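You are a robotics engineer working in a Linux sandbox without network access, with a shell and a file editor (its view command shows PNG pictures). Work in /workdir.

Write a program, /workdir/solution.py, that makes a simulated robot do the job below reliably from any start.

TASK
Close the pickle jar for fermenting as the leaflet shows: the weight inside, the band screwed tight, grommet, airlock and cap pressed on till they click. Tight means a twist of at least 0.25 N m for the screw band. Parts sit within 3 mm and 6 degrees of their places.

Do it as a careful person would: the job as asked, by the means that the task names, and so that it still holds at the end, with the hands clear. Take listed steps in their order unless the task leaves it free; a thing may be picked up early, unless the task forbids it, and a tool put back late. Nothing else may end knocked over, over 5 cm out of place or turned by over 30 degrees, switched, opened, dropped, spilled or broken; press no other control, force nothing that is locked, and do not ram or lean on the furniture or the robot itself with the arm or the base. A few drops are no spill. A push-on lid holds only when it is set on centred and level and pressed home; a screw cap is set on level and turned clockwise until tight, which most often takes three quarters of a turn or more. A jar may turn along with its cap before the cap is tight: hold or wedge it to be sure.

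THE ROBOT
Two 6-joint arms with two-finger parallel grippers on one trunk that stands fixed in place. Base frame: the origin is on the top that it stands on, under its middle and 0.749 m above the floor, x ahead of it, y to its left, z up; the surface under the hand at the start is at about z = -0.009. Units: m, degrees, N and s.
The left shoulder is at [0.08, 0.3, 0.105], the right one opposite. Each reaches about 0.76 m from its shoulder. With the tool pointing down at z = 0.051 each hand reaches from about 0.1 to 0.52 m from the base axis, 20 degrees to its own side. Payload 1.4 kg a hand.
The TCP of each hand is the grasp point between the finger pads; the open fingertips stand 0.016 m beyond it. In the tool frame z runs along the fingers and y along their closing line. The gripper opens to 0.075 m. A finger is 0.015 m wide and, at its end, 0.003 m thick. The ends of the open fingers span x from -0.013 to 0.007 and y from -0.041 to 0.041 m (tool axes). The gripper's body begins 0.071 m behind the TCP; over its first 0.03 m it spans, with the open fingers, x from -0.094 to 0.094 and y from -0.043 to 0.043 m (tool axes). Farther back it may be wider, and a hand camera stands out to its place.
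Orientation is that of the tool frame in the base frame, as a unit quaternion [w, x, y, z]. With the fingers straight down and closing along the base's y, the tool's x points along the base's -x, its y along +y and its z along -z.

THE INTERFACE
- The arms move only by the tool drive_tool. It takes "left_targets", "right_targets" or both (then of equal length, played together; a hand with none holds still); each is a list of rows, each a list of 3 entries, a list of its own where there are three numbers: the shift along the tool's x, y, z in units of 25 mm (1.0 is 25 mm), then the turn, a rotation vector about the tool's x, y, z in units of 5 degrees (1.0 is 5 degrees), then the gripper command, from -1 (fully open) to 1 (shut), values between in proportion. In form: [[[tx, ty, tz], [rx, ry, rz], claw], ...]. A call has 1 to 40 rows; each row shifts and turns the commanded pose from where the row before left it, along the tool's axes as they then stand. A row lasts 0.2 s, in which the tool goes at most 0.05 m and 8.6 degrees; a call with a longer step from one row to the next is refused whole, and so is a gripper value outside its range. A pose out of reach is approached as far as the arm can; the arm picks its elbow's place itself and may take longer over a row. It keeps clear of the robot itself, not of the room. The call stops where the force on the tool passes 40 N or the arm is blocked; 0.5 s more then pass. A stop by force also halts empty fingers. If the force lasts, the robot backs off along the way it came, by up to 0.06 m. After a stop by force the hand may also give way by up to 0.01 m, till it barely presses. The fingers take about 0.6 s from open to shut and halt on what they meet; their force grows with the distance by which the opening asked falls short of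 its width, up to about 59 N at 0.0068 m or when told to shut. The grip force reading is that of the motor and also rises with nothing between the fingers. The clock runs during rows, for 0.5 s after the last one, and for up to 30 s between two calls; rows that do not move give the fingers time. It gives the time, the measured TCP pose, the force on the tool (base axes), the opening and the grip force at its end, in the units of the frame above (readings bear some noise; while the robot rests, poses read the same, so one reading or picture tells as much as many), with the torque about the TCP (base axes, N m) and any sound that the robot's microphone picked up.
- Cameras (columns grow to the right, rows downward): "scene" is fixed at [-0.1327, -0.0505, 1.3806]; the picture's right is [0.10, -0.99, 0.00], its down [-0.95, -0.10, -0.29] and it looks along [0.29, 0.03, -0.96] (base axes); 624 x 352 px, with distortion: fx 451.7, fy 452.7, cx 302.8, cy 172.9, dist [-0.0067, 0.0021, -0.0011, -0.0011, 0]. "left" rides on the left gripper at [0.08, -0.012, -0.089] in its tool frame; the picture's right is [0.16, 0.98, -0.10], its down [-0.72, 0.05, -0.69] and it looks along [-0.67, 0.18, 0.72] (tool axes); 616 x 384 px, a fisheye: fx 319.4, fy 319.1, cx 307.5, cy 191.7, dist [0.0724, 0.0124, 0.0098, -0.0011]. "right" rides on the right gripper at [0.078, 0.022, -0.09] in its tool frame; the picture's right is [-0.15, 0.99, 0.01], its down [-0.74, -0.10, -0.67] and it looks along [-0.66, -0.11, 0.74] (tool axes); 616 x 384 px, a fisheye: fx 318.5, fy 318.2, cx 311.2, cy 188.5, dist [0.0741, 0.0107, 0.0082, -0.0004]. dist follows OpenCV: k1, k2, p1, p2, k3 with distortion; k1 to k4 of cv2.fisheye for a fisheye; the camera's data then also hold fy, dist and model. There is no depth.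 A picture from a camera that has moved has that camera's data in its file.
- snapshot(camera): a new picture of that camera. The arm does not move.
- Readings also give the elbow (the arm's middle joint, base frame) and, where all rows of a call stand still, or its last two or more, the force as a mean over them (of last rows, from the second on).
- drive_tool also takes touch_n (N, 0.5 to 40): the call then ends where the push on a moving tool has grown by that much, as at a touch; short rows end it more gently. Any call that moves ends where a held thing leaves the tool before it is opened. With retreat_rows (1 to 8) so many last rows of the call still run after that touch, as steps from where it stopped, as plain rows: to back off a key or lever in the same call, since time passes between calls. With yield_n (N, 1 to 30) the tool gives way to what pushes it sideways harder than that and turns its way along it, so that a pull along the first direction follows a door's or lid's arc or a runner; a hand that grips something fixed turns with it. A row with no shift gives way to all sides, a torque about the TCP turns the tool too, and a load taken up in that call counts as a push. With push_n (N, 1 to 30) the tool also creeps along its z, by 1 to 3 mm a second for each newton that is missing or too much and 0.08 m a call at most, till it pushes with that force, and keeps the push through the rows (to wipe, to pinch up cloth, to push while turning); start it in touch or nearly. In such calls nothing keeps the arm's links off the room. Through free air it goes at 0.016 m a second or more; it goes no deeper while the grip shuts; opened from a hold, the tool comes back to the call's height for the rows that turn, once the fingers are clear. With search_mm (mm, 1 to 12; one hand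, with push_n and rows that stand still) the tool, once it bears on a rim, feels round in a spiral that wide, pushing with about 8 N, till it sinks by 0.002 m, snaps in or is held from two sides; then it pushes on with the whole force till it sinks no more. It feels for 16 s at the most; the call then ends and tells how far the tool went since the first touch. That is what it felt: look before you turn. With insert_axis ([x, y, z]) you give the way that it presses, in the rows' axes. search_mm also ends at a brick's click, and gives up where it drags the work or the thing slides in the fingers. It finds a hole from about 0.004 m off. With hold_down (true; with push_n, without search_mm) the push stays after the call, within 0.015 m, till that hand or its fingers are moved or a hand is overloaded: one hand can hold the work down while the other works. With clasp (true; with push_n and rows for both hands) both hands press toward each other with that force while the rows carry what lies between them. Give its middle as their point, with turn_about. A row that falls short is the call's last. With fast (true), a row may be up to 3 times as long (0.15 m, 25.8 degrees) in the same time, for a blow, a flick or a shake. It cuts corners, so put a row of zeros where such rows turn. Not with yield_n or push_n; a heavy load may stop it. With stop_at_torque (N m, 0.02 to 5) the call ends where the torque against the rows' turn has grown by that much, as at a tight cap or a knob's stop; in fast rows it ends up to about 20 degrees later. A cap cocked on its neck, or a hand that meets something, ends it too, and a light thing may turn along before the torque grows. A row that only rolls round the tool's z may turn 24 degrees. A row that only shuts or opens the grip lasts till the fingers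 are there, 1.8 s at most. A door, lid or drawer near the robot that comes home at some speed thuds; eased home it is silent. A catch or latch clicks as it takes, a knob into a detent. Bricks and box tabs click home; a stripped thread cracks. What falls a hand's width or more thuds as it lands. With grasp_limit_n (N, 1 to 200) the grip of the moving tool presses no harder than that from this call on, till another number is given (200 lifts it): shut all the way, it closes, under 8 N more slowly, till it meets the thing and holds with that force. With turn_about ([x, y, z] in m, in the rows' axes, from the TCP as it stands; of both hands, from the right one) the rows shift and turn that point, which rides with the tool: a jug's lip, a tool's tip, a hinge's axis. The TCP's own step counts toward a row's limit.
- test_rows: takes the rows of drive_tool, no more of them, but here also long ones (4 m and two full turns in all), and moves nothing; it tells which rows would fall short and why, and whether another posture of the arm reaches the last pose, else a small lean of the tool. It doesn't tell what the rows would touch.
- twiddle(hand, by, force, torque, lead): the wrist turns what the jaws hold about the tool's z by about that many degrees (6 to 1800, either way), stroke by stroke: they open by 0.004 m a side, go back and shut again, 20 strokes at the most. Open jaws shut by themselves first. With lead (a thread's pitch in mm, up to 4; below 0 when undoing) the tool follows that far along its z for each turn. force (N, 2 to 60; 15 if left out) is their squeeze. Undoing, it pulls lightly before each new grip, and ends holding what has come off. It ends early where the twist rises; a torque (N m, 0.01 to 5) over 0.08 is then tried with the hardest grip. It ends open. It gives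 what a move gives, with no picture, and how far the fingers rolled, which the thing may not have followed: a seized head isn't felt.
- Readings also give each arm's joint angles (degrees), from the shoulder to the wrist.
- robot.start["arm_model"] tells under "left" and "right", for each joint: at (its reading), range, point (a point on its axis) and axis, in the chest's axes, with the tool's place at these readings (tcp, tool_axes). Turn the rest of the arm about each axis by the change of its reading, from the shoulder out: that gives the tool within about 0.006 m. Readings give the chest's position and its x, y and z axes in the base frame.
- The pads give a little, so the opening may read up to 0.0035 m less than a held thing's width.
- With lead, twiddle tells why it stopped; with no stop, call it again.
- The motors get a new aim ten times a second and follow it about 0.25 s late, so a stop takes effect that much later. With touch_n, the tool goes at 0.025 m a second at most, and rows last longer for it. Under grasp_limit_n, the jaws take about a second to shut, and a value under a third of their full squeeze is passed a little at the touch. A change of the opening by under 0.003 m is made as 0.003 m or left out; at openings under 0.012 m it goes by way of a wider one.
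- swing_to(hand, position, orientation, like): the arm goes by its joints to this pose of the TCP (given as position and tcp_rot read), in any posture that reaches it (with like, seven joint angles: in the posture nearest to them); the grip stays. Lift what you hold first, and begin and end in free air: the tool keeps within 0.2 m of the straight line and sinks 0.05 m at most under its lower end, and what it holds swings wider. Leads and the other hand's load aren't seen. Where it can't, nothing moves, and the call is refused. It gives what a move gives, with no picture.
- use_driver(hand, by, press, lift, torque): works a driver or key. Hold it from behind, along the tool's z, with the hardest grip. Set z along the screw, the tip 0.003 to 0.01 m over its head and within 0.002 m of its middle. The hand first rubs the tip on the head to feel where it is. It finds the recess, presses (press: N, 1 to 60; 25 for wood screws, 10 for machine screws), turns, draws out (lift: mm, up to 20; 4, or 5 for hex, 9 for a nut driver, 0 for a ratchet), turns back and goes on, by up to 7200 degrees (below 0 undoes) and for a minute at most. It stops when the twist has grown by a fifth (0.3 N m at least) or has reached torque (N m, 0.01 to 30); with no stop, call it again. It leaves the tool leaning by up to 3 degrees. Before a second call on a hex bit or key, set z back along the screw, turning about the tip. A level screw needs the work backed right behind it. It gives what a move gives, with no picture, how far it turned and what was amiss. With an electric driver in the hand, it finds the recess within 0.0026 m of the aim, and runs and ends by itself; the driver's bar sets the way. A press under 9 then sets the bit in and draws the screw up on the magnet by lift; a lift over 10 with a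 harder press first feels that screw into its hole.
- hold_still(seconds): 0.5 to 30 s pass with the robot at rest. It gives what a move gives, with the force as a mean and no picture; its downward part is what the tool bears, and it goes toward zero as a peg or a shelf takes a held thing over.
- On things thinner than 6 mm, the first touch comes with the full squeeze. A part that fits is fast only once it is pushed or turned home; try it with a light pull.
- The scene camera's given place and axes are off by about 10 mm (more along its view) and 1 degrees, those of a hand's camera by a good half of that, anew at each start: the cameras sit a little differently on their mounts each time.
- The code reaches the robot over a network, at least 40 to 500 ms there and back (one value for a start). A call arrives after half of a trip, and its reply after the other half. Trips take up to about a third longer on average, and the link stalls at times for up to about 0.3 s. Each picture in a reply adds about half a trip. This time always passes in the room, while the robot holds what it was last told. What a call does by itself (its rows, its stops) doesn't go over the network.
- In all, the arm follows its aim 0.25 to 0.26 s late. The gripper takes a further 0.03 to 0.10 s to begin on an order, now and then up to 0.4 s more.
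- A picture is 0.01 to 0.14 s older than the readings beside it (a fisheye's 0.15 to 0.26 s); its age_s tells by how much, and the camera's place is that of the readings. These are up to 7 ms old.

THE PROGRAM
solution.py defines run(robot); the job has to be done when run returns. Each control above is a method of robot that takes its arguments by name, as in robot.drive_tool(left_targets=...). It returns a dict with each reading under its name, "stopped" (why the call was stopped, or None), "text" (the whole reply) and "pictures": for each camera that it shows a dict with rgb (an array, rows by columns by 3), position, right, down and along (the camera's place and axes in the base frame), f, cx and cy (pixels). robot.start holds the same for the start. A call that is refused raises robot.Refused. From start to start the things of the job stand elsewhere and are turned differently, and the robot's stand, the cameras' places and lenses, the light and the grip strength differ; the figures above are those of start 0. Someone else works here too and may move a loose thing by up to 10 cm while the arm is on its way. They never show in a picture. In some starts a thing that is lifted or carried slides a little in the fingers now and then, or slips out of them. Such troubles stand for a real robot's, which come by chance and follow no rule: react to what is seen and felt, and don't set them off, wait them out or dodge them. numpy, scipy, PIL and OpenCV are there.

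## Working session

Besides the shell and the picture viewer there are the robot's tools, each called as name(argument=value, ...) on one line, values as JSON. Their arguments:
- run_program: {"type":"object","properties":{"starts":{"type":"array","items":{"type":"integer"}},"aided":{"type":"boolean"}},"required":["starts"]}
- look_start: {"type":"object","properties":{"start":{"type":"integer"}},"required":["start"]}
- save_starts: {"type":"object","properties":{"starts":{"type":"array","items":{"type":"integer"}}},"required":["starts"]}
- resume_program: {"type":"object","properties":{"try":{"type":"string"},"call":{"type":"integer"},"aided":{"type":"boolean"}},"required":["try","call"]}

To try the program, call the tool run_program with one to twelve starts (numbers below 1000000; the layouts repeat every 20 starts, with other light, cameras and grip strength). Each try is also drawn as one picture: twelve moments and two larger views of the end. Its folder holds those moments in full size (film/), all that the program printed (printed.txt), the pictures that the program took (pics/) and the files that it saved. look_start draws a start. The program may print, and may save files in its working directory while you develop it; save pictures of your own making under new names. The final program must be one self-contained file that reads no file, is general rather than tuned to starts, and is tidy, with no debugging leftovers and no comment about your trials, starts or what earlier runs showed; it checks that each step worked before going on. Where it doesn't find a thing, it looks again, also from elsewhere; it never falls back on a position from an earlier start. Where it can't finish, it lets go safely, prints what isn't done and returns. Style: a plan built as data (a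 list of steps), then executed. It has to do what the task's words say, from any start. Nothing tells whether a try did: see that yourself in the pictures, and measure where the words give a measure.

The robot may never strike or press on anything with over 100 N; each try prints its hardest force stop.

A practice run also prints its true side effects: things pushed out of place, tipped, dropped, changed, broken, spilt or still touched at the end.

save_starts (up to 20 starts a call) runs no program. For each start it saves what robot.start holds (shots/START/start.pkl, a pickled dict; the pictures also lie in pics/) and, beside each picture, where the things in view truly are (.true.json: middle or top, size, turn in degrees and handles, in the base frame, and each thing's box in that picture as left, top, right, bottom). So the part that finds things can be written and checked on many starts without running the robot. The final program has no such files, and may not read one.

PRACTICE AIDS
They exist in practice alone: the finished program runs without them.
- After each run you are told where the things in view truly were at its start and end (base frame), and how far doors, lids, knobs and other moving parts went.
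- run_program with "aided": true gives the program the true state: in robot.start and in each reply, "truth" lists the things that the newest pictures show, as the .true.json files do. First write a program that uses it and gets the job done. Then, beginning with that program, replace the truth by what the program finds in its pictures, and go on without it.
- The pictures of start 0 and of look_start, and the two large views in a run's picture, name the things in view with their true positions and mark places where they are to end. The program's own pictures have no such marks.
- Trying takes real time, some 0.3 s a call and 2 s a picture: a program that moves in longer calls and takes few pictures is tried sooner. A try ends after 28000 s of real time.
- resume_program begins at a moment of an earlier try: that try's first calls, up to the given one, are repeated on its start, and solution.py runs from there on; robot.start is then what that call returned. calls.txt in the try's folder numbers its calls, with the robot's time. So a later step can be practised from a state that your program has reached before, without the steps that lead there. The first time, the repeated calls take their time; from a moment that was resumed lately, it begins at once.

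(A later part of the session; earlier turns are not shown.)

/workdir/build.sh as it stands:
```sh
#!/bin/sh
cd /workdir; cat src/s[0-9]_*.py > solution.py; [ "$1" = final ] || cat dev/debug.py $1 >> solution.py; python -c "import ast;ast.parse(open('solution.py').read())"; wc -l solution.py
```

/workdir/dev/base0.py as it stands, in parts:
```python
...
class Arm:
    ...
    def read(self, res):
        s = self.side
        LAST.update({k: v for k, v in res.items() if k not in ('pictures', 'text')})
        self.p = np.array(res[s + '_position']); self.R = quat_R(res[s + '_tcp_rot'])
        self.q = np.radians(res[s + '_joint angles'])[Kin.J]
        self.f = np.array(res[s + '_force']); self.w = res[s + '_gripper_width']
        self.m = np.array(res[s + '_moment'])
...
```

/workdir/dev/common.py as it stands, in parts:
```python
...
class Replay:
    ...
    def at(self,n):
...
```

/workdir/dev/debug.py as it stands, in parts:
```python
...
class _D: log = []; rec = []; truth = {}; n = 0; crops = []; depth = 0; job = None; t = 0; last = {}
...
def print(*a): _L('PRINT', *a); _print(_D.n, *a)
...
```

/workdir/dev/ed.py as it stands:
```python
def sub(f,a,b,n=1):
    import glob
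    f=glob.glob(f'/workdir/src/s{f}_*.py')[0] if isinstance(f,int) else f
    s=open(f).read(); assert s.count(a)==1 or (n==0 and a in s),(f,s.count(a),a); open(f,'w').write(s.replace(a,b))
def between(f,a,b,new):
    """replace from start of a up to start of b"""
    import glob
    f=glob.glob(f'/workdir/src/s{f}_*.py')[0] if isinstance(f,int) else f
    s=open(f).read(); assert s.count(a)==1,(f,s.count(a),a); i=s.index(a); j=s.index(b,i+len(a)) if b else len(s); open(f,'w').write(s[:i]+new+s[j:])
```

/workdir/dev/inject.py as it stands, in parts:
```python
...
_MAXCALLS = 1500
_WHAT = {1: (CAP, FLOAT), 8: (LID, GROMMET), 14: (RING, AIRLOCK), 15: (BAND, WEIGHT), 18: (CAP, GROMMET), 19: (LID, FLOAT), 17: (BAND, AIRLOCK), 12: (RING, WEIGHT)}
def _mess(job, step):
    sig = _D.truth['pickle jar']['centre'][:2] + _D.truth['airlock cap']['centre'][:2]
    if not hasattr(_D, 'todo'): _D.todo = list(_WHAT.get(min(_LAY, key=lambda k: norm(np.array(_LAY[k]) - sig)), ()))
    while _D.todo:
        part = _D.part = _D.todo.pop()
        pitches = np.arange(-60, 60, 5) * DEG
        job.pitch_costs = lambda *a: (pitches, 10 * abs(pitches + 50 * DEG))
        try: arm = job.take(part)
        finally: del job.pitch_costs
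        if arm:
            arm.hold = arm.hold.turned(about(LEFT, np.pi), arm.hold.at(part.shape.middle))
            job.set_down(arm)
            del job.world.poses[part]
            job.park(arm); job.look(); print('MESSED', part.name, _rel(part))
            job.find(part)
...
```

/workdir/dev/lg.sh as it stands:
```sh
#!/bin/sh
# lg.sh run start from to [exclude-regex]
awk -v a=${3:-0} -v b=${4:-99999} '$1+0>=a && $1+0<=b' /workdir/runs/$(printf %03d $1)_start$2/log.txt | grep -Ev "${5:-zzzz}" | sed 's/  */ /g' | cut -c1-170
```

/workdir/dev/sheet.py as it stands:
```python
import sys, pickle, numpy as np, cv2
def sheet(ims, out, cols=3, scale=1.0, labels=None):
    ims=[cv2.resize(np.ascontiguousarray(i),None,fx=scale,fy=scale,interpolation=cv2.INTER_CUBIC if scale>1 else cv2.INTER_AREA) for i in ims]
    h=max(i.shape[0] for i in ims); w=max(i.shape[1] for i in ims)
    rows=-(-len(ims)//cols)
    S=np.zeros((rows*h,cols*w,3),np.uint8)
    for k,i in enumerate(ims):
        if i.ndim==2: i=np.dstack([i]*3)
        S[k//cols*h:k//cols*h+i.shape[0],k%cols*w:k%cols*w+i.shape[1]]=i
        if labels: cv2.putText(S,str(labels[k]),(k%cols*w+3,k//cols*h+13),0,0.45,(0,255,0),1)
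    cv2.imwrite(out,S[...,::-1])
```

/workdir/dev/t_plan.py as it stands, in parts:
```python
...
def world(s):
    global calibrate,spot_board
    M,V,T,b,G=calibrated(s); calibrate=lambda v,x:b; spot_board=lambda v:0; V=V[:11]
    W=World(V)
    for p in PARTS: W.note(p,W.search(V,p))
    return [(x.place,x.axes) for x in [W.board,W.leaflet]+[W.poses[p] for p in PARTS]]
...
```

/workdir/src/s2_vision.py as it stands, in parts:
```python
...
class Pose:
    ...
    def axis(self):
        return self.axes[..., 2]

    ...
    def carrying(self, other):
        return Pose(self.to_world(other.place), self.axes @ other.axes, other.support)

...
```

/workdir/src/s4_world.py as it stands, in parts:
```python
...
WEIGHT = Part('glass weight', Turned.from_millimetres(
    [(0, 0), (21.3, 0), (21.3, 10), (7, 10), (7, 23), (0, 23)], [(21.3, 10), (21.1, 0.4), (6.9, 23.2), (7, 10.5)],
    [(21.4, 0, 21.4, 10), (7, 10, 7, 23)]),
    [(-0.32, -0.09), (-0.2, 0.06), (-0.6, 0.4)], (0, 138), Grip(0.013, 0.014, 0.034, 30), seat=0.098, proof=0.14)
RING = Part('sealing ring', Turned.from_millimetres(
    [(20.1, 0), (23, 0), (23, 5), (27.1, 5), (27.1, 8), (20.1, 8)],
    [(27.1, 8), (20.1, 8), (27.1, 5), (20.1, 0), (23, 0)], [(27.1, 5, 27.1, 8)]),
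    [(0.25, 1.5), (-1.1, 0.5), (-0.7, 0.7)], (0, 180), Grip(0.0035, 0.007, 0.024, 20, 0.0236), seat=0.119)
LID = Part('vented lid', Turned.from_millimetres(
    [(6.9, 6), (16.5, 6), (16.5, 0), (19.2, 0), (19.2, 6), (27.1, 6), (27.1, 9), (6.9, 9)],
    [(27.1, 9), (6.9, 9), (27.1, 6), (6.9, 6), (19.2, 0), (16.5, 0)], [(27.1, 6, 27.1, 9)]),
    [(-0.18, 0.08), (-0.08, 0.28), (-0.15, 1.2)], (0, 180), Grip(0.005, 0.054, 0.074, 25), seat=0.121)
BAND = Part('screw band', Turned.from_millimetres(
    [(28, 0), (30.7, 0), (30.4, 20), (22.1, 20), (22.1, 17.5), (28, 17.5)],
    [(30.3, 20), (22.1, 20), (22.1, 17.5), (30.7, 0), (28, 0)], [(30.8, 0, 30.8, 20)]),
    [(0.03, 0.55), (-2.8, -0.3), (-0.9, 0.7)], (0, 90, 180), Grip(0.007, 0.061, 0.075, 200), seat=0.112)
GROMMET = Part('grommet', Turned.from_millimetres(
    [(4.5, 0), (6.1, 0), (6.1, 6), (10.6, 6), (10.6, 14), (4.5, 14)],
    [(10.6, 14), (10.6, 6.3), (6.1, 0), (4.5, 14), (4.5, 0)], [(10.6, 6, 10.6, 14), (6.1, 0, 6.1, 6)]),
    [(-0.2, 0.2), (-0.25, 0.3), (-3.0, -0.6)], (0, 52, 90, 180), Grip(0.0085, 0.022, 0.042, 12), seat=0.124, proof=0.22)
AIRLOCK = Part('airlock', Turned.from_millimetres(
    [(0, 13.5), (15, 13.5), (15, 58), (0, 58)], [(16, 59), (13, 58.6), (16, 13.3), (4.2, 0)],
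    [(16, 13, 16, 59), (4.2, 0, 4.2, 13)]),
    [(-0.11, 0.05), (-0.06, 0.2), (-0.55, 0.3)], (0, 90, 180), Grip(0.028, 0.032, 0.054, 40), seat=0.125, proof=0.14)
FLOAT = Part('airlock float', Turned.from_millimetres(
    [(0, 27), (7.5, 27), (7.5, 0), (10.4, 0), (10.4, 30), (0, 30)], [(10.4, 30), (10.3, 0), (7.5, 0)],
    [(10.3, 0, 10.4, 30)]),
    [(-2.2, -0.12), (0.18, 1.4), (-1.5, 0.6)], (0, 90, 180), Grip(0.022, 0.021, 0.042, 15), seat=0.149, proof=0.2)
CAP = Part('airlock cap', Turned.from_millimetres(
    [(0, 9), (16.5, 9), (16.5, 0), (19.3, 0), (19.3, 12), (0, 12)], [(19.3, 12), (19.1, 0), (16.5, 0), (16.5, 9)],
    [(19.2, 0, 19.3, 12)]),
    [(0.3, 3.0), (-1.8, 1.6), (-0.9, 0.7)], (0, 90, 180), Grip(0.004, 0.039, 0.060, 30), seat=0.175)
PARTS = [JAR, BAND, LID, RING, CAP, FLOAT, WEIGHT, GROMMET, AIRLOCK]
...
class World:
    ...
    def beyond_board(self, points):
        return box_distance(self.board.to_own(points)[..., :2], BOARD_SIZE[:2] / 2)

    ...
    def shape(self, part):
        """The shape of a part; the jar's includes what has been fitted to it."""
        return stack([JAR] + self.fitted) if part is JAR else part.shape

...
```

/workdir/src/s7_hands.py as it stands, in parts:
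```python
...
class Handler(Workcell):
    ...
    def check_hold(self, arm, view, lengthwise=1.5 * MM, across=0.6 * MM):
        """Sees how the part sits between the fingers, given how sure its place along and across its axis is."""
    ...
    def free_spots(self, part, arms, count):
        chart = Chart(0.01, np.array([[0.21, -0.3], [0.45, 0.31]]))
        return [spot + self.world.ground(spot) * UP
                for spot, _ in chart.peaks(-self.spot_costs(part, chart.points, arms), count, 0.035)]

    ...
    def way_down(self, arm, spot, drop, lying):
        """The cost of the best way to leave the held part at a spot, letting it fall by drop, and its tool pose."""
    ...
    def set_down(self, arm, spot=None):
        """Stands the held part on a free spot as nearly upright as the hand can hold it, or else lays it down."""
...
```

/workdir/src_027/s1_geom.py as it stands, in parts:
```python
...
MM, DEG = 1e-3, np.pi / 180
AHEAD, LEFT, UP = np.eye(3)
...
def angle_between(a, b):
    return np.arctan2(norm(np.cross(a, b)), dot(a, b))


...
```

```bash
cd /workdir/dev && python - <<'E'
from ed import *
sub('inject.py',"_WHAT = {1: (CAP, FLOAT), 8: (LID, GROMMET), 14: (RING, AIRLOCK), 15: (BAND, WEIGHT), 18: (CAP, GROMMET), 19: (LID, FLOAT), 17: (BAND, AIRLOCK), 12: (RING, WEIGHT)}",
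"_WHAT = {1: (CAP, AIRLOCK), 8: (LID, AIRLOCK), 14: (RING, AIRLOCK), 18: (CAP, RING), 19: (LID, FLOAT), 17: (LID, AIRLOCK), 3: (RING, LID)}")
sub('inject.py',"            job.set_down(arm)\n","""            spots = [s for s in job.free_spots(part, [arm], 30) if job.world.beyond_board(s) > 0.03]
            job.set_down(arm, spots[0] if part is AIRLOCK and spots and _D.todo != [RING] else None)
""")
E
cat debug.py; cd .. && ./build.sh dev/inject.py && cp -r src src_028
```

```text
# ================= development instrumentation
import pickle as _pk, traceback as _tb, time as _tm, sys as _sys
_N = {'jar': 'pickle jar'}
class _D: log = []; rec = []; truth = {}; n = 0; crops = []; depth = 0; job = None; t = 0; last = {}
def _L(*a): _D.log.append(f'{_D.n:4d} ' + ' ' * _D.depth + ' '.join(str(x) for x in a))
def _f(v, k=1e3, d=1): return '(' + ' '.join(f'{x * k:.{d}f}' for x in np.ravel(v)) + ')'
def _rel(part):
    if part is None: return ""
    t, j = _D.truth.get(_N.get(part.name, part.name)), _D.truth.get('pickle jar')
    if not t or not j: return ''
    if part is JAR or norm(np.array(t['centre'][:2]) - j['centre'][:2]) > .04: return f"T{_f(t['centre'], d=0)} t{t['tilt']}"
    return f"T{_f(np.r_[np.array(t['centre'][:2]) - j['centre'][:2], t['centre'][2] - t['size'][2] / 2 - j['foot_top_z'][0] - part.seat], d=0)} t{t['tilt']}" + (f" y{t['yaw']:.0f}/{j['yaw']:.0f}" if part is BAND else '') + (f" JT{j['tilt']}" if j['tilt'] else '')
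class _Robot:
    def __init__(self, r):
        self.r, self.start, self.Refused = r, r.start, r.Refused; self.keep('start', {}, r.start)
    def keep(self, name, kw, res):
        _D.truth.update({t['name']: t for t in res.get('truth', [])}); _D.t = res.get('time_s', _D.t); _D.last = res
        _D.rec.append((name, kw, {k: ({c: {a: b for a, b in p.items() if a != 'rgb'} for c, p in v.items()} if k == 'pictures' else v) for k, v in res.items() if k != 'text'}))
    def __getattr__(self, name):
        def call(**kw):
            _D.n += 1
            if _D.n > _MAXCALLS: raise KeyboardInterrupt('call budget')
            try: res = getattr(self.r, name)(**kw)
            except self.Refused as e: _L('REFUSED', name, e); _D.rec.append((name, kw, str(e))); raise
            self.keep(name, kw, res)
            extra = {k: v for k, v in res.items() if not (k.startswith(('left_', 'right_', 'chest')) or 'allow' in k or 'so far' in k or k.startswith('stopped in') or k in ('text', 'truth', 'pictures', 'time_s', 'taken')) and v}
            if extra: _L('!', name, extra)
            return {k: v for k, v in res.items() if k != 'truth'}
        return call
def _crop(view, shape, pose, label, size=220):
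    P = shape.edges(view, pose)[0]
    if not len(P): return
    U = view.project(P); u = (U.max(0) + U.min(0)) / 2; k = size / (np.ptp(U, axis=0).max() + 24)
    M = np.array([[-k, 0, size / 2 + k * u[0]], [0, -k, size / 2 + k * u[1]]])
    im = cv2.warpAffine(view.image, M, (size, size), flags=cv2.INTER_CUBIC)
    im = (255 * (im / max(np.percentile(im, 99.5), 1)).clip(0, 1) ** 0.7).astype(np.uint8)
    for p, c in zip(U @ M[:, :2].T + M[:, 2], sample(view.clear, U)):
        if c > .5: cv2.circle(im, tuple((p * 16).astype(int)), 6, (0, 0, 255), -1, cv2.LINE_AA, 4)
    for col, w in (((0, 0, 0), 3), ((0, 255, 0), 1)): cv2.putText(im, f'{_D.n} {label} {pose.support:.2f}', (2, 12), 0, .42, col, w)
    _D.crops.append((_D.n, label, cv2.imencode('.jpg', im[..., ::-1])[1]))
def _safe(f, *a, **k):
    try: return f(*a, **k)
    except Exception as e: return f'DEBUG ERROR {e!r}'
def _wrap(owner, name, before=None, after=None):
    ns = globals()
    if not (name in ns if owner is None else hasattr(owner, name)): return
    f = ns[name] if owner is None else getattr(owner, name)
    def g(*a, **k):
        if before: _L(_safe(before, *a, **k))
        _D.depth += bool(before); caller = _sys._getframe(1).f_code.co_name
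        try: r = f(*a, **k)
        finally: _D.depth -= bool(before)
        _D.caller = caller
        if after:
            m = _safe(after, r, *a, **k)
            if m: _L(m)
        return r
    if owner is None: ns[name] = g
    else: setattr(owner, name, g)
def _tilt(p): return f'{angle_between(p.axis, UP) / DEG:.1f}'
def _drive(r, a, aims, **k):
    part = a.load or getattr(_D, 'part', None); mine = ''
    w = _D.job.world
    if a.load and w and JAR in w.poses and a.load is not JAR and norm((a.held.place - w.poses[JAR].place) * FLAT) < .04:
        mine = f'me{_f(a.held.at(part.shape.middle) - w.poses[JAR].at(part.seat + part.shape.middle))} t{_tilt(a.held)}'
    return f"{a.side[0]} n{len(aims)} {_f(a.tool.place, d=0)} e{_f(a.reading.place - a.aim.place)} F{_f(a.force, 1, 0)} Mz{a.moment[2]:.2f} w{a.width * 1e3:.1f} {mine} {_rel(part) if part else ''}"
_wrap(Arm, 'drive', None, _drive)
def _sight(r, view, shape, guesses, reach, tilt, pivot):
    side = [a.side[0] for a in _D.job.arms if a.model is view.source]
    _crop(view, shape, r, f'{_D.caller[:9]} {side[0] if side else "s"}')
    return f'sight {_D.caller} {side} r{shape.radius * 1e3:.0f} s{r.support:.2f} d{_f(r.at(pivot) - guesses[0].at(pivot))} ax{_f(r.axis[:2], 1 / DEG)} sd{_f(np.sqrt(np.diag(r.doubt)[:3]))}'
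_wrap(None, 'sight', None, _sight)
def _match(r, w, views, part, *a):
    if len(views) == 1: _crop(views[0], w.shape(part), r, 'match')
_wrap(World, 'match', None, _match)
_wrap(World, 'note', None, lambda r, w, part, pose, *a: f'note {part.name} {r} s{pose.support:.2f} {_f(pose.at(part.shape.middle), d=0)} t{_tilt(pose)} {_rel(part)}')
_wrap(Job, 'choose_grip', None, lambda r, j, arm, part, *a, **k: _D.caller == 'grasp' and f'grip {arm.side} cost {r[0]:.1f} q{_f(arm.model.joints(r[1]), 1 / DEG, 0)} pitch {angle_between(r[1].axis, -j.world.poses[part].axis) / DEG:.0f}')
for _n in ('sight_seat', 'sight_gap'): _wrap(Job, _n, None, lambda r, j, arm, *a: f'SEAT {arm.load.name} {"own" if a else "side"} ' + (f'mid{_f(arm.held.at(arm.load.shape.middle) - r[0][0] - (arm.load.seat + arm.load.shape.middle - j.world.seat_shape().height) * UP)}' if r else 'none') + f' t{_tilt(arm.held)} {_rel(arm.load)}')
_wrap(Job, 'check_hold', None, lambda r, j, arm, *a, **k: f'hold {arm.load.name} {_f(arm.hold.at(arm.load.grip.height) - PINCH)} ax{_f(arm.hold.axis[:2], 1 / DEG)}')
_wrap(Job, 'watch', None, lambda r, j, arm, point, **k: f'watch {arm.side} {r} q{_f(arm.joints, 1 / DEG, 0)} d{norm(arm.model.camera_on(arm.tool).place - point):.2f}')
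_wrap(Arm, 'lower', lambda arm, t, *a, **k: f'lower {a}', lambda r, arm, *a, **k: f'LOWERED {r * 1e3:.1f} {_rel(arm.load)}')
_wrap(None, 'blend', None, lambda r, e: f'blend {_f(r)} of ' + ' '.join(_f(v) for v, _ in e) if _D.caller == 'inspect' and norm(e[0][0]) > 0 else None)
for _n in ('take', 'find', 'let_go', 'set_down', 'present', 'twist', 'recover', 'push_home', 'rearrange', 'press_again'): _wrap(Job, _n, lambda *a, _n=_n, **k: _n)
for _n in ('inspect', 'glimpse'): _wrap(Job, _n, lambda j, p: 'inspect', lambda r, j, p: f'INSPECT {p.name} {r} ' + (f'me{_f(j.world.poses[p].at(p.shape.middle) - j.world.poses[JAR].at(p.seat + p.shape.middle))} t{_tilt(j.world.poses[p])} ' if p in j.world.poses else '') + _rel(p))
_wrap(Part, 'likeness', None, lambda r, p, v, pose: f'like {r:.2f}' if _D.caller in ('inspect', 'glimpse') else None)
_wrap(Job, 'present', None, lambda arm, j, s: f'PRESENTED {s.part.name} {arm.side[0]} p{angle_between(arm.tool.axis, -UP) / DEG:.0f} me{_f(arm.held.at(s.part.shape.middle) - j.world.poses[JAR].at(s.part.seat + s.part.shape.middle))} {_rel(s.part)}')
_wrap(Job, 'weigh_height', None, lambda r, j, p, h, d: f'weigh {h * 1e3:.1f} -> {_f(j.world.poses[p].place)}')
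def _step(job, step): _D.job = job; _D.part = step.part; return f'=== {step.words} t={_D.t}'
_wrap(None, 'carry_out', _step)
_wrap(Job, 'survey', lambda j, s: setattr(_D, 'job', j) or 'survey')
def _P(p): return p and (p.place, p.axes)
def _look(r, j, arm=None):
    w = j.world
    _D.looks.append(dict(n=_D.n, side=arm.side if arm else 'scene', cam=(r.eye, r.axes), caller=_D.caller, truth=dict(_D.truth), pic=len(_D.looks) + 1,
        arms={a.side: dict(reading=_P(a.reading), width=a.width, load=a.load and a.load.name, hold=_P(a.hold), errors=a.model.errors, cast=a.model.cast, mount=_P(a.model.mount)) for a in j.arms},
        scene=(j.scene_camera.errors, j.scene_camera.cast),
        world=w and dict(board=_P(w.board), leaflet=_P(w.leaflet), poses={p.name: _P(x) for p, x in w.poses.items()}, fitted=[p.name for p in w.fitted])))
_D.looks = []
_wrap(Job, 'look', None, _look)
_print, _run = print, run
def print(*a): _L('PRINT', *a); _print(_D.n, *a)
_MAXCALLS = 1100
def run(robot):
    t0 = _tm.process_time()
    try: _run(_Robot(robot))
    except BaseException: _L(_tb.format_exc()[-600:]); _print(_tb.format_exc()[-300:])
    finally:
        _L('END', f't={_D.t} cpu={_tm.process_time() - t0:.0f}', *[f'{p.name.split()[-1][:4]}:{_rel(p)[1:]}' for p in PARTS])
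        open('log.txt', 'w').write('\n'.join(_D.log)); _pk.dump(_D.rec, open('rec.pkl', 'wb')); _pk.dump(_D.looks, open('looks.pkl', 'wb')); _pk.dump(_D.crops, open('crops.pkl', 'wb'))
2282 solution.py
```

run_program(starts=[121,128,134,138,139,137,123,120,125,130,131,127], aided=true)

```text
start 121: the program ran to its end; ended at 1757 s after 928 calls; force stops 0; side effects: none; picture: runs/028_start121/film.png
truly, at the start (base frame, m): pickle jar middle [0.296, 0.099, 0.07], turned 83.0 degrees; glass weight middle [0.449, 0.319, 0.02], turned -75.0 degrees; sealing ring middle [0.273, 0.254, 0.012], turned 104.0 degrees; vented lid middle [0.386, 0.144, 0.013], turned -142.0 degrees; airlock float middle [0.245, -0.146, 0.008], turned 49.0 degrees; screw band middle [0.251, 0.348, 0.018], turned -170.0 degrees; grommet middle [0.183, -0.078, 0.015], turned 115.0 degrees; airlock middle [0.373, 0.004, 0.042], turned -93.0 degrees; airlock cap middle [0.36, -0.094, 0.014], turned 46.0 degrees; pickling board middle [0.328, 0.127, 0.009], turned -93.0 degrees; pickling leaflet middle [0.584, -0.095, 0.126], turned -93.0 degrees
truly, at the end (base frame, m): pickle jar middle [0.242, 0.03, 0.07], turned 45.0 degrees; glass weight middle [0.241, 0.029, 0.118], turned -151.0 degrees; vented lid middle [0.242, 0.03, 0.134], turned 165.0 degrees; airlock float middle [0.241, 0.028, 0.172], turned 72.0 degrees; screw band middle [0.242, 0.03, 0.131], turned -92.0 degrees; grommet middle [0.242, 0.03, 0.139], turned 144.0 degrees; airlock middle [0.242, 0.03, 0.163], turned -68.0 degrees; airlock cap middle [0.242, 0.03, 0.189], turned 66.0 degrees; vinegar cruet middle [0.124, -0.688, 0.065], turned -131.0 degrees; cruet stand middle [0.268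, -0.736, 0.008], turned -141.0 degrees
55 MESSED airlock T(317 -161 9) t90
93 Setback: there is no way to stand the airlock cap up.
498 Setback: the airlock has tipped in the fingers.
629 Setback: the airlock has tipped in the fingers.
684 Setback: the airlock has tipped in the fingers.
745 Setback: the airlock did not click.
928 The jar is closed.

start 128: the program ran to its end; ended at 1196 s after 668 calls; force stops 0; side effects: none; picture: runs/028_start128/film.png
truly, at the start (base frame, m): pickle jar middle [0.3, -0.174, 0.07], turned -52.0 degrees; glass weight middle [0.466, 0.162, 0.02], turned -67.0 degrees; sealing ring middle [0.358, 0.24, 0.012], turned 13.0 degrees; vented lid middle [0.411, 0.002, 0.013], turned -54.0 degrees; airlock float middle [0.304, -0.085, 0.023], turned -92.0 degrees; screw band middle [0.262, 0.01, 0.018], turned 33.0 degrees; grommet middle [0.28, 0.064, 0.015], turned -178.0 degrees; airlock middle [0.418, -0.059, 0.042], turned -59.0 degrees; airlock cap middle [0.42, -0.111, 0.014], turned 171.0 degrees; pickling board middle [0.347, 0.05, 0.009], turned -80.0 degrees; pickling leaflet middle [0.638, -0.091, 0.126], turned -81.0 degrees; vinegar cruet middle [0.342, -0.693, 0.065], turned -30.0 degrees
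truly, at the end (base frame, m): pickle jar middle [0.258, 0.179, 0.07], turned -13.0 degrees; glass weight middle [0.258, 0.177, 0.118], turned -92.0 degrees; vented lid middle [0.258, 0.178, 0.134], turned -57.0 degrees; screw band middle [0.258, 0.179, 0.131], turned -140.0 degrees; grommet middle [0.258, 0.178, 0.139], turned -164.0 degrees; airlock middle [0.258, 0.178, 0.163], turned -105.0 degrees; airlock cap middle [0.258, 0.178, 0.19], turned -162.0 degrees; vinegar cruet middle [0.342, -0.693, 0.065], turned -30.0 degrees
53 MESSED airlock T(437 -279 9) t90
117 Setback: there is no way to stand the vented lid up.
520 Setback: the airlock did not click.
668 The jar is closed.

start 134: the program ran to its end; ended at 1463 s after 653 calls; force stops 0; side effects: none; picture: runs/028_start134/film.png
truly, at the start (base frame, m): pickle jar middle [0.28, 0.072, 0.069], turned 22.0 degrees; glass weight middle [0.278, -0.092, 0.019], turned -42.0 degrees; sealing ring middle [0.432, 0.167, 0.011], turned 12.0 degrees; vented lid middle [0.414, 0.084, 0.012], turned -59.0 degrees; airlock float middle [0.266, -0.21, 0.022], turned -90.0 degrees; screw band middle [0.199, 0.041, 0.017], turned -172.0 degrees; grommet middle [0.164, -0.115, 0.014], turned 41.0 degrees; airlock middle [0.348, -0.124, 0.041], turned -174.0 degrees; airlock cap middle [0.419, -0.194, 0.013], turned -157.0 degrees; pickling leaflet middle [0.59, -0.221, 0.125], turned -87.0 degrees; pickling board middle [0.302, -0.002, 0.008], turned -92.0 degrees
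truly, at the end (base frame, m): pickle jar middle [0.315, 0.031, 0.069], turned 12.0 degrees; glass weight middle [0.315, 0.031, 0.117], turned -28.0 degrees; vented lid middle [0.315, 0.031, 0.133], turned -174.0 degrees; screw band middle [0.315, 0.031, 0.13], turned -93.0 degrees; grommet middle [0.315, 0.031, 0.138], turned 78.0 degrees; airlock middle [0.315, 0.031, 0.162], turned -95.0 degrees; airlock cap middle [0.315, 0.031, 0.188], turned -118.0 degrees
51 MESSED airlock T(441 257 13) t64
84 Setback: the airlock is nowhere to be seen.
116 Setback: there is no way to stand the sealing ring up.
653 The jar is closed.

start 138: the program ran to its end; ended at 1149 s after 679 calls; force stops 0; side effects: none; picture: runs/028_start138/film.png
truly, at the start (base frame, m): pickle jar middle [0.446, 0.125, 0.075], turned -87.0 degrees; glass weight middle [0.275, 0.292, 0.024], turned -139.0 degrees; sealing ring middle [0.281, 0.023, 0.017], turned 162.0 degrees; vented lid middle [0.385, 0.015, 0.017], turned 160.0 degrees; airlock float middle [0.439, 0.05, 0.028], turned 122.0 degrees; screw band middle [0.363, 0.288, 0.023], turned 97.0 degrees; grommet middle [0.272, 0.09, 0.02], turned -118.0 degrees; airlock middle [0.384, -0.061, 0.046], turned -93.0 degrees; airlock cap middle [0.356, -0.172, 0.019], turned -7.0 degrees; pickling leaflet middle [0.588, -0.209, 0.131], turned -96.0 degrees; pickling board middle [0.34, 0.061, 0.014], turned -93.0 degrees
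truly, at the end (base frame, m): pickle jar middle [0.246, -0.084, 0.075], turned -135.0 degrees; glass weight middle [0.246, -0.085, 0.122], turned 146.0 degrees; vented lid middle [0.246, -0.084, 0.138], turned 136.0 degrees; screw band middle [0.246, -0.084, 0.136], turned -159.0 degrees; grommet middle [0.246, -0.084, 0.144], turned -128.0 degrees; airlock middle [0.246, -0.084, 0.168], turned -96.0 degrees; airlock cap middle [0.246, -0.084, 0.194], turned 36.0 degrees; vinegar cruet middle [0.122, -0.735, 0.07], turned -97.0 degrees; cruet stand middle [0.229, -0.809, 0.013], turned -97.0 degrees
55 Setback: there is no way to stand the sealing ring up.
81 Setback: there is no way to stand the airlock cap up.
679 The jar is closed.

start 139: the program ran to its end; ended at 1382 s after 695 calls; force stops 1, the hardest at 40 N; side effects: none; picture: runs/028_start139/film.png
truly, at the start (base frame, m): pickle jar middle [0.193, -0.049, 0.077], turned 5.0 degrees; glass weight middle [0.463, 0.271, 0.026], turned 99.0 degrees; sealing ring middle [0.373, 0.367, 0.004], turned 166.0 degrees; vented lid middle [0.248, 0.291, 0.019], turned 44.0 degrees; airlock float middle [0.18, 0.069, 0.03], turned -148.0 degrees; screw band middle [0.388, 0.037, 0.025], turned -134.0 degrees; grommet middle [0.375, 0.251, 0.022], turned 138.0 degrees; airlock middle [0.334, -0.029, 0.048], turned -103.0 degrees; airlock cap middle [0.274, -0.167, 0.006], turned 168.0 degrees; pickling leaflet middle [0.528, -0.141, 0.132], turned -102.0 degrees; pickling board middle [0.313, 0.1, 0.016], turned -103.0 degrees
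truly, at the end (base frame, m): pickle jar middle [0.21, 0.032, 0.077], turned -1.0 degrees; vented lid middle [0.211, 0.032, 0.14], turned -20.0 degrees; airlock float middle [0.21, 0.034, 0.179], turned 130.0 degrees; screw band middle [0.21, 0.032, 0.138], turned 12.0 degrees; grommet middle [0.211, 0.032, 0.146], turned 65.0 degrees; airlock middle [0.211, 0.032, 0.169], turned -89.0 degrees; airlock cap middle [0.211, 0.032, 0.196], turned 164.0 degrees; cruet stand middle [0.11, -0.71, 0.015], turned -103.0 degrees; vinegar cruet middle [0.0, -0.683, 0.072], turned -137.0 degrees; cruet leaflet middle [0.358, -0.805, 0.132], turned -103.0 degrees
55 MESSED airlock float T(398 152 25) t89
83 MESSED vented lid T(401 209 19) t180
580 Setback: the airlock float has tipped in the fingers.
695 The jar is closed.

start 137: the program ran to its end; ended at 1118 s after 639 calls; force stops 0; side effects: none; picture: runs/028_start137/film.png
truly, at the start (base frame, m): pickle jar middle [0.286, -0.033, 0.07], turned -138.0 degrees; glass weight middle [0.325, -0.15, 0.019], turned -6.0 degrees; sealing ring middle [0.235, 0.223, 0.006], turned 113.0 degrees; vented lid middle [0.233, 0.106, 0.012], turned -142.0 degrees; airlock float middle [0.399, -0.058, 0.023], turned 128.0 degrees; screw band middle [0.325, 0.169, 0.018], turned 74.0 degrees; grommet middle [0.438, -0.081, 0.015], turned 3.0 degrees; airlock middle [0.402, -0.155, 0.041], turned -91.0 degrees; airlock cap middle [0.409, -0.261, 0.014], turned -115.0 degrees; pickling leaflet middle [0.617, -0.291, 0.125], turned -92.0 degrees; pickling board middle [0.354, -0.033, 0.009], turned -91.0 degrees
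truly, at the end (base frame, m): pickle jar middle [0.273, -0.042, 0.07], turned -144.0 degrees; glass weight middle [0.273, -0.042, 0.117], turned 58.0 degrees; vented lid middle [0.273, -0.042, 0.133], turned -53.0 degrees; screw band middle [0.273, -0.042, 0.131], turned -153.0 degrees; grommet middle [0.273, -0.042, 0.139], turned 37.0 degrees; airlock middle [0.273, -0.042, 0.162], turned 74.0 degrees; airlock cap middle [0.273, -0.042, 0.189], turned -71.0 degrees; rack upright middle [0.316, 0.768, 0.065], turned -91.0 degrees; end cap middle [0.241, 0.77, 0.004], turned -91.0 degrees; rack upright middle [0.38, 0.766, 0.065], turned -91.0 degrees; vinegar cruet middle [0.167, -0.822, 0.065], turned -90.0 degrees; rack upright middle [0.318, 0.828, 0.065], turned -91.0 degrees
49 MESSED airlock T(283 88 23) t90
79 MESSED vented lid T(333 274 -3) t0
452 Setback: the airlock has tipped in the fingers.
639 The jar is closed.

start 123: the program ran to its end; ended at 1313 s after 750 calls; force stops 0; side effects: none; picture: runs/028_start123/film.png
truly, at the start (base frame, m): pickle jar middle [0.212, 0.128, 0.073], turned -126.0 degrees; glass weight middle [0.439, 0.057, 0.022], turned 24.0 degrees; sealing ring middle [0.416, 0.121, 0.015], turned 28.0 degrees; vented lid middle [0.31, -0.096, 0.015], turned -83.0 degrees; airlock float middle [0.409, -0.086, 0.026], turned -55.0 degrees; screw band middle [0.35, 0.158, 0.021], turned -111.0 degrees; grommet middle [0.216, -0.019, 0.018], turned -179.0 degrees; airlock middle [0.347, -0.177, 0.044], turned -95.0 degrees; airlock cap middle [0.29, -0.267, 0.017], turned -90.0 degrees; pickling leaflet middle [0.55, -0.255, 0.128], turned -97.0 degrees; pickling board middle [0.309, -0.053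, 0.012], turned -95.0 degrees
truly, at the end (base frame, m): pickle jar middle [0.254, 0.103, 0.073], turned -128.0 degrees; vented lid middle [0.254, 0.103, 0.136], turned -6.0 degrees; airlock float middle [0.255, 0.101, 0.175], turned -49.0 degrees; screw band middle [0.254, 0.103, 0.133], turned -51.0 degrees; grommet middle [0.254, 0.103, 0.142], turned -159.0 degrees; airlock middle [0.254, 0.103, 0.165], turned -52.0 degrees; airlock cap middle [0.254, 0.103, 0.192], turned -10.0 degrees; pickling leaflet middle [0.55, -0.255, 0.128], turned -97.0 degrees; vinegar cruet middle [0.093, -0.796, 0.068], turned -98.0 degrees; end cap middle [0.333, 0.775, 0.007], turned -109.0 degrees
54 MESSED vented lid T(316 -11 15) t180
88 Setback: there is no way to stand the sealing ring up.
276 Setback: there is no way to stand the vented lid up.
300 Setback: there is no way to stand the vented lid up.
325 Setback: there is no way to stand the vented lid up.
750 The jar is closed.

start 120: the program ran to its end; ended at 814 s after 458 calls; force stops 0; side effects: none; picture: runs/028_start120/film.png
truly, at the start (base frame, m): pickle jar middle [0.297, 0.159, 0.068], turned -97.0 degrees; glass weight middle [0.21, 0.342, 0.018], turned 156.0 degrees; sealing ring middle [0.296, 0.003, 0.01], turned 32.0 degrees; vented lid middle [0.429, 0.248, 0.011], turned -178.0 degrees; airlock float middle [0.214, 0.107, 0.021], turned -91.0 degrees; screw band middle [0.329, 0.305, 0.016], turned 35.0 degrees; grommet middle [0.223, -0.087, -0.002], turned 134.0 degrees; airlock middle [0.374, 0.048, 0.04], turned -89.0 degrees; airlock cap middle [0.44, 0.055, 0.012], turned 63.0 degrees; pickling board middle [0.322, 0.167, 0.007], turned -89.0 degrees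; pickling leaflet middle [0.607, -0.125, 0.124], turned -87.0 degrees; vinegar cruet middle [0.252, -0.61, 0.063], turned -113.0 degrees; cruet stand middle [0.353, -0.702, 0.006], turned -88.0 degrees
truly, at the end (base frame, m): pickle jar middle [0.301, 0.159, 0.068], turned -109.0 degrees; vented lid middle [0.301, 0.159, 0.132], turned 149.0 degrees; screw band middle [0.301, 0.159, 0.129], turned 153.0 degrees; grommet middle [0.301, 0.159, 0.137], turned -165.0 degrees; airlock middle [0.301, 0.159, 0.161], turned -90.0 degrees; airlock cap middle [0.301, 0.159, 0.187], turned 48.0 degrees; vinegar cruet middle [0.252, -0.61, 0.063], turned -113.0 degrees; cruet stand middle [0.353, -0.702, 0.006], turned -88.0 degrees; pickling board middle [0.322, 0.167, 0.007], turned -89.0 degrees
458 The jar is closed.

start 125: the program ran to its end; ended at 973 s after 561 calls; force stops 0; side effects: none; picture: runs/028_start125/film.png
truly, at the start (base frame, m): pickle jar middle [0.339, 0.068, 0.072], turned 31.0 degrees; glass weight middle [0.397, 0.242, 0.022], turned 38.0 degrees; sealing ring middle [0.429, 0.14, 0.014], turned -134.0 degrees; vented lid middle [0.208, 0.26, 0.011], turned 62.0 degrees; airlock float middle [0.407, 0.073, 0.025], turned 63.0 degrees; screw band middle [0.209, 0.065, 0.02], turned -166.0 degrees; grommet middle [0.277, -0.1, 0.017], turned 121.0 degrees; airlock middle [0.371, -0.097, 0.044], turned -87.0 degrees; airlock cap middle [0.407, -0.167, 0.016], turned 16.0 degrees; pickling leaflet middle [0.606, -0.124, 0.128], turned -83.0 degrees; pickling board middle [0.314, 0.02, 0.011], turned -87.0 degrees
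truly, at the end (base frame, m): pickle jar middle [0.312, 0.023, 0.072], turned 14.0 degrees; glass weight middle [0.312, 0.022, 0.12], turned -9.0 degrees; vented lid middle [0.312, 0.023, 0.135], turned 86.0 degrees; screw band middle [0.312, 0.023, 0.133], turned -16.0 degrees; grommet middle [0.312, 0.023, 0.141], turned 147.0 degrees; airlock middle [0.312, 0.023, 0.165], turned -113.0 degrees; airlock cap middle [0.312, 0.023, 0.191], turned 38.0 degrees; vinegar cruet middle [0.27, -0.75, 0.067], turned -104.0 degrees; cruet stand middle [0.379, -0.761, 0.01], turned -86.0 degrees
561 The jar is closed.

start 130: the program ran to its end; ended at 888 s after 528 calls; force stops 0; side effects: none; picture: runs/028_start130/film.png
truly, at the start (base frame, m): pickle jar middle [0.229, 0.039, 0.077], turned -13.0 degrees; glass weight middle [0.195, 0.319, 0.018], turned 12.0 degrees; sealing ring middle [0.167, 0.169, 0.019], turned -63.0 degrees; vented lid middle [0.288, 0.297, 0.019], turned -67.0 degrees; airlock float middle [0.241, -0.154, 0.03], turned -134.0 degrees; screw band middle [0.361, 0.054, 0.025], turned 83.0 degrees; grommet middle [0.179, -0.047, 0.022], turned -86.0 degrees; airlock middle [0.339, -0.053, 0.048], turned -93.0 degrees; airlock cap middle [0.281, -0.202, 0.006], turned -70.0 degrees; pickling leaflet middle [0.549, -0.145, 0.133], turned -87.0 degrees; pickling board middle [0.281, 0.064, 0.016], turned -86.0 degrees
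truly, at the end (base frame, m): pickle jar middle [0.233, 0.041, 0.077], turned -23.0 degrees; glass weight middle [0.233, 0.039, 0.124], turned -138.0 degrees; vented lid middle [0.233, 0.04, 0.14], turned -134.0 degrees; screw band middle [0.233, 0.041, 0.138], turned -125.0 degrees; grommet middle [0.233, 0.04, 0.146], turned -88.0 degrees; airlock middle [0.233, 0.04, 0.17], turned -73.0 degrees; airlock cap middle [0.233, 0.04, 0.196], turned -55.0 degrees; vinegar cruet middle [0.181, -0.749, 0.072], turned -44.0 degrees; cruet stand middle [0.318, -0.781, 0.015], turned -87.0 degrees
475 Setback: the airlock cap slipped out of the fingers.
528 The jar is closed.

start 131: the program ran to its end; ended at 958 s after 519 calls; force stops 0; side effects: none; picture: runs/028_start131/film.png
truly, at the start (base frame, m): pickle jar middle [0.226, -0.187, 0.067], turned 154.0 degrees; glass weight middle [0.143, 0.023, 0.025], turned 96.0 degrees; sealing ring middle [0.392, 0.309, 0.017], turned -86.0 degrees; vented lid middle [0.374, 0.095, 0.018], turned 106.0 degrees; airlock float middle [0.217, 0.22, 0.028], turned 119.0 degrees; screw band middle [0.379, 0.228, 0.023], turned 97.0 degrees; grommet middle [0.226, -0.03, 0.02], turned 70.0 degrees; airlock middle [0.317, -0.023, 0.047], turned -91.0 degrees; airlock cap middle [0.357, -0.069, 0.019], turned 103.0 degrees; pickling leaflet middle [0.525, -0.111, 0.131], turned -93.0 degrees; pickling board middle [0.268, 0.098, 0.014], turned -91.0 degrees
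truly, at the end (base frame, m): pickle jar middle [0.244, 0.099, 0.075], turned -166.0 degrees; vented lid middle [0.244, 0.099, 0.139], turned 100.0 degrees; screw band middle [0.244, 0.099, 0.136], turned -143.0 degrees; grommet middle [0.244, 0.099, 0.144], turned 79.0 degrees; airlock middle [0.244, 0.099, 0.168], turned -108.0 degrees; airlock cap middle [0.244, 0.099, 0.194], turned 101.0 degrees; vinegar cruet middle [0.034, -0.639, 0.07], turned -48.0 degrees; cruet stand middle [0.204, -0.695, 0.013], turned -112.0 degrees; cruet leaflet middle [0.469, -0.779, 0.131], turned -93.0 degrees
67 Setback: the glass weight slipped out of the fingers.
519 The jar is closed.

start 127: the program ran to its end; ended at 1089 s after 542 calls; force stops 0; side effects: none; picture: runs/028_start127/film.png
truly, at the start (base frame, m): pickle jar middle [0.394, 0.193, 0.069], turned -67.0 degrees; glass weight middle [0.137, 0.14, 0.013], turned -36.0 degrees; sealing ring middle [0.318, 0.394, -0.004], turned -134.0 degrees; vented lid middle [0.154, 0.321, 0.012], turned -82.0 degrees; airlock float middle [0.234, -0.104, 0.022], turned -50.0 degrees; screw band middle [0.185, 0.247, 0.017], turned 24.0 degrees; grommet middle [0.321, 0.165, 0.014], turned -147.0 degrees; airlock middle [0.346, 0.004, 0.041], turned -87.0 degrees; airlock cap middle [0.372, -0.123, 0.008], turned -7.0 degrees; pickling board middle [0.289, 0.121, 0.008], turned -87.0 degrees; pickling leaflet middle [0.562, -0.097, 0.125], turned -86.0 degrees; vinegar cruet middle [0.207, -0.66, 0.064], turned -87.0 degrees; cruet stand middle [0.326, -0.713, 0.007], turned -87.0 degrees
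truly, at the end (base frame, m): pickle jar middle [0.208, 0.027, 0.069], turned -122.0 degrees; glass weight middle [0.208, 0.027, 0.117], turned -89.0 degrees; vented lid middle [0.208, 0.027, 0.133], turned 101.0 degrees; screw band middle [0.208, 0.027, 0.13], turned 146.0 degrees; grommet middle [0.208, 0.027, 0.138], turned 180.0 degrees; airlock middle [0.208, 0.027, 0.162], turned -96.0 degrees; airlock cap middle [0.208, 0.027, 0.188], turned 108.0 degrees; vinegar cruet middle [0.207, -0.66, 0.064], turned -87.0 degrees; cruet stand middle [0.326, -0.713, 0.007], turned -87.0 degrees; pickling board middle [0.289, 0.121, 0.008], turned -87.0 degrees
542 The jar is closed.
```

```bash
cd /workdir/dev; grep -n "stopped" ../runs/028_start139/log.txt | cut -c1-220; X='^ *[0-9]+ +[lr] n[0-9]|sight |blend|lower \(|hold |watch|twist| take$|let_go'; ./lg.sh 28 123 250 400 "$X" | cut -c1-130 | head -70
```

```text
245: 172    ! drive_tool {'stopped': 'stopped in row 1 (left hand): the force on the tool passed its limit at 40 N (the readings are from after the stop); the commanded pose is now the measured one'}
575: 388   ! drive_tool {'stopped': 'stopped in row 8 (left hand): the torque grew by the amount asked; the commanded pose is now the measured one'}
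 252 note vented lid True s0.54 (310 -12 16) t179.6 T(316 -11 15) t180
 252 grip right cost 23.9 q(49 88 -118 74 5 -5) pitch 140
 263 set_down
 272 LOWERED 24.3 T(319 -6 15) t180
 276 PRINT Setback: there is no way to stand the vented lid up.
 276 recover
 276 present
 276 grip left cost inf q(-49 -31 -22 228 7 -132) pitch 10
 276 grip right cost inf q(52 -24 -40 239 -12 127) pitch 18
 276 rearrange
 276 grip left cost 26.0 q(-35 39 -50 -5 -24 -55) pitch 150
 276 grip right cost 24.0 q(42 83 -111 66 28 -36) pitch 140
 278 note vented lid True s0.55 (314 -5 16) t179.6 T(320 -4 15) t180
 278 grip right cost 24.9 q(42 82 -110 65 28 -35) pitch 140
 287 set_down
 296 LOWERED 23.8 T(326 -1 15) t180
 300 PRINT Setback: there is no way to stand the vented lid up.
 300 recover
 300 present
 300 grip left cost inf q(-48 -32 -20 227 8 -133) pitch 10
 300 grip right cost inf q(52 -25 -39 237 -12 127) pitch 18
 300 rearrange
 300 grip left cost 26.3 q(-34 39 -50 -5 -25 -54) pitch 150
 300 grip right cost 24.8 q(38 67 -87 31 42 -82) pitch 140
 302 note vented lid True s0.61 (317 -2 16) t179.6 T(326 -1 15) t180
 302 grip right cost 25.8 q(38 67 -87 31 43 -82) pitch 140
 312 set_down
 321 LOWERED 23.6 T(328 0 15) t180
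 325 PRINT Setback: there is no way to stand the vented lid up.
 325 recover
 325 present
 325 grip left cost inf q(-48 -31 -22 228 8 -133) pitch 10
 325 grip right cost inf q(52 -25 -39 237 -13 127) pitch 18
 325 rearrange
 325 grip left cost 26.8 q(-34 38 -48 -6 -25 -53) pitch 150
 325 grip right cost 26.5 q(51 87 -120 82 -1 2) pitch 135
 327 note vented lid True s0.49 (323 0 16) t179.3 T(329 1 15) t180
 327 grip right cost 27.7 q(51 87 -120 83 -1 2) pitch 135
 339 set_down
 349 LOWERED -7.9 T(284 -27 115) t61
 352 grip left cost inf q(-43 14 0 -79 -33 162) pitch 10
 352 grip right cost 6.8 q(31 58 -61 -4 42 4) pitch 34
 354 note vented lid True s0.75 (251 -6 12) t1.8 T(259 -8 15) t0
 354 weigh 10.4 -> (250.7 -6.8 9.7)
 354 grip right cost 13.5 q(56 89 -114 61 10 -12) pitch 32
 354 grip left cost 10.8 q(-69 60 -77 5 36 -112) pitch 38
 354 grip right cost 5.7 q(57 94 -122 71 5 -5) pitch 38
 356 note vented lid True s0.64 (253 -8 16) t0.7 T(259 -8 15) t0
 356 weigh 10.4 -> (253.2 -7.8 10.9)
 356 grip right cost 6.4 q(56 92 -119 67 5 -5) pitch 36
 364 LOWERED 1.5 
 364 weigh 12.4 -> (252.6 -8.5 12.3)
 376 SEAT vented lid own mid(1.3 -5.5 30.4) t0.4 T(1 -6 30) t1
 383 SEAT vented lid own mid(0.2 0.7 12.8) t0.1 T(0 0 11) t0
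 384 SEAT vented lid side mid(-0.2 2.1 12.6) t0.1 T(0 0 11) t0
 384 PRESENTED vented lid r p36 me(0.4 1.2 12.8) T(0 0 11) t0
 397 LOWERED -1.3 T(-1 0 1) t0
```

```bash
cd /workdir/dev && cat > t26.py <<'E'
exec(open('common.py').read())
for r,s,n in [(28,123,263),(28,123,339)]:
    R=Replay(r,s); v=R.at(n); J=R.job; a=v.arm; J.check_hold(a,v,lengthwise=0.5 * MM, across=3 * MM); p=a.load
    print(p.name,p.shape.toppling/DEG,np.arctan2(-a.hold.axis[0],-a.hold.axis[2])/DEG)
    spots=J.free_spots(p,[a],2)+J.free_spots(p,J.arms,2); print(np.round(spots,2).tolist())
    for drop in (.07,.09,.11,.13,.15):
        W=[J.way_down(a,sp,drop,False) for sp in spots]
        print(drop,[(round(c,1),round(angle_between(t.carrying(a.hold).axis,UP)/DEG),round(angle_between(t.axis,-UP)/DEG)) for c,t in W if np.isfinite(c)])
for p in PARTS: print(p.name,round(p.shape.toppling/DEG))
E
python t26.py; ./lg.sh 28 139 160 180 'sight |blend|grip |hold |watch' | cut -c1-170
```

```text
vented lid 76.80938928779314 -140.03526985409692
[[0.32, -0.04, 0.01], [0.34, -0.07, 0.01], [0.28, -0.03, 0.01], [0.32, -0.01, 0.01]]
0.07 []
0.09 []
0.11 [(np.float64(14.9), 60, 80)]
0.13 [(np.float64(14.4), 60, 80), (np.float64(14.3), 60, 80)]
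0.15 [(np.float64(15.0), 60, 80), (np.float64(13.5), 60, 80), (np.float64(13.8), 60, 80)]
vented lid 76.80938928779314 -133.96274962792714
[[0.32, -0.04, 0.01], [0.34, -0.07, 0.01], [0.28, -0.03, 0.01], [0.32, -0.01, 0.01]]
0.07 []
0.09 [(np.float64(15.4), 60, 74)]
0.11 [(np.float64(14.2), 55, 79), (np.float64(16.5), 60, 74)]
0.13 [(np.float64(13.2), 60, 74), (np.float64(13.3), 55, 79)]
0.15 [(np.float64(13.3), 60, 74), (np.float64(14.2), 60, 74), (np.float64(12.6), 55, 79), (np.float64(12.8), 55, 79)]
jar 32
screw band 72
vented lid 77
sealing ring 80
airlock cap 73
airlock float 35
glass weight 62
grommet 41
airlock 8
 160 note sealing ring True s0.77 (436 400 1) t0.6 T(434 397 4) t0
 160 weigh -1.4 -> (435.9 399.8 -1.9)
 161 l n6 (439 376 27) e(0.6 0.4 -0.5) F(-0 -0 2) Mz0.04 w24.8 T(434 397 4) t0
 161 lower (4, 0.005)
 162 l n3 (440 377 25) e(0.1 0.4 -0.7) F(-1 -0 1) Mz0.03 w24.8 T(434 397 4) t0
 163 l n3 (441 377 23) e(0.8 0.8 -0.4) F(-1 -0 2) Mz0.06 w24.8 T(434 397 4) t0
 164 l n3 (440 376 20) e(0.1 0.3 -0.9) F(1 0 1) Mz0.00 w24.8 T(434 397 4) t0
 165 l n3 (440 376 20) e(0.6 0.4 0.3) F(-1 -0 1) Mz0.01 w24.8 T(434 397 4) t0
 166 l n3 (439 377 17) e(-0.3 0.8 0.1) F(0 -0 1) Mz0.02 w24.8 T(434 397 4) t0
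 167 l n3 (440 377 16) e(0.2 0.7 0.9) F(-1 -0 3) Mz0.02 w24.8 T(434 397 4) t0
 168 l n3 (440 376 16) e(0.1 0.5 2.6) F(4 1 8) Mz0.01 w24.8 T(434 397 4) t0
 168 LOWERED -0.5 
 168 weigh -2.4 -> (436.1 399.9 -2.4)
 169 l n4 (440 377 17) e(-0.4 0.6 -2.3) F(-1 -1 -2) Mz0.06 w24.8 T(434 397 4) t0
 170 l n3 (441 377 19) e(0.7 0.8 -2.3) F(-1 -0 -1) Mz0.05 w24.8 T(434 397 4) t0
 171 l n3 (441 377 20) e(1.0 1.4 -1.9) F(2 0 -1) Mz0.05 w24.8 T(434 397 4) t0
 172 ! drive_tool {'stopped': 'stopped in row 1 (left hand): the force on the tool passed its limit at 40 N (the readings are from after the stop); the commanded pose is 
 172 l n2 (441 377 23) e(0.0 0.0 0.0) F(2 0 1) Mz-0.03 w5.2 T(434 397 4) t1
 173 l n2 (441 377 23) e(-0.2 -0.1 -0.2) F(1 0 1) Mz-0.01 w24.0 T(434 397 4) t0
 174 l n3 (440 376 20) e(-0.5 -0.3 0.4) F(-0 -0 1) Mz-0.05 w24.0 T(434 397 4) t0
 175 l n2 (440 377 19) e(-0.4 0.1 -0.3) F(-0 -0 1) Mz0.00 w7.2 T(436 397 4) t0
 176 l n2 (440 377 19) e(-0.3 0.0 -0.4) F(2 -0 2) Mz-0.03 w7.2 T(436 397 4) t0
 177 l n5 (440 376 30) e(0.2 -0.3 -3.3) F(0 -0 -2) Mz-0.02 w7.2 T(436 397 14) t0
 178 l n4 (440 376 46) e(-0.3 -0.3 -2.6) F(1 0 -1) Mz0.00 w7.2 T(436 397 31) t0
```

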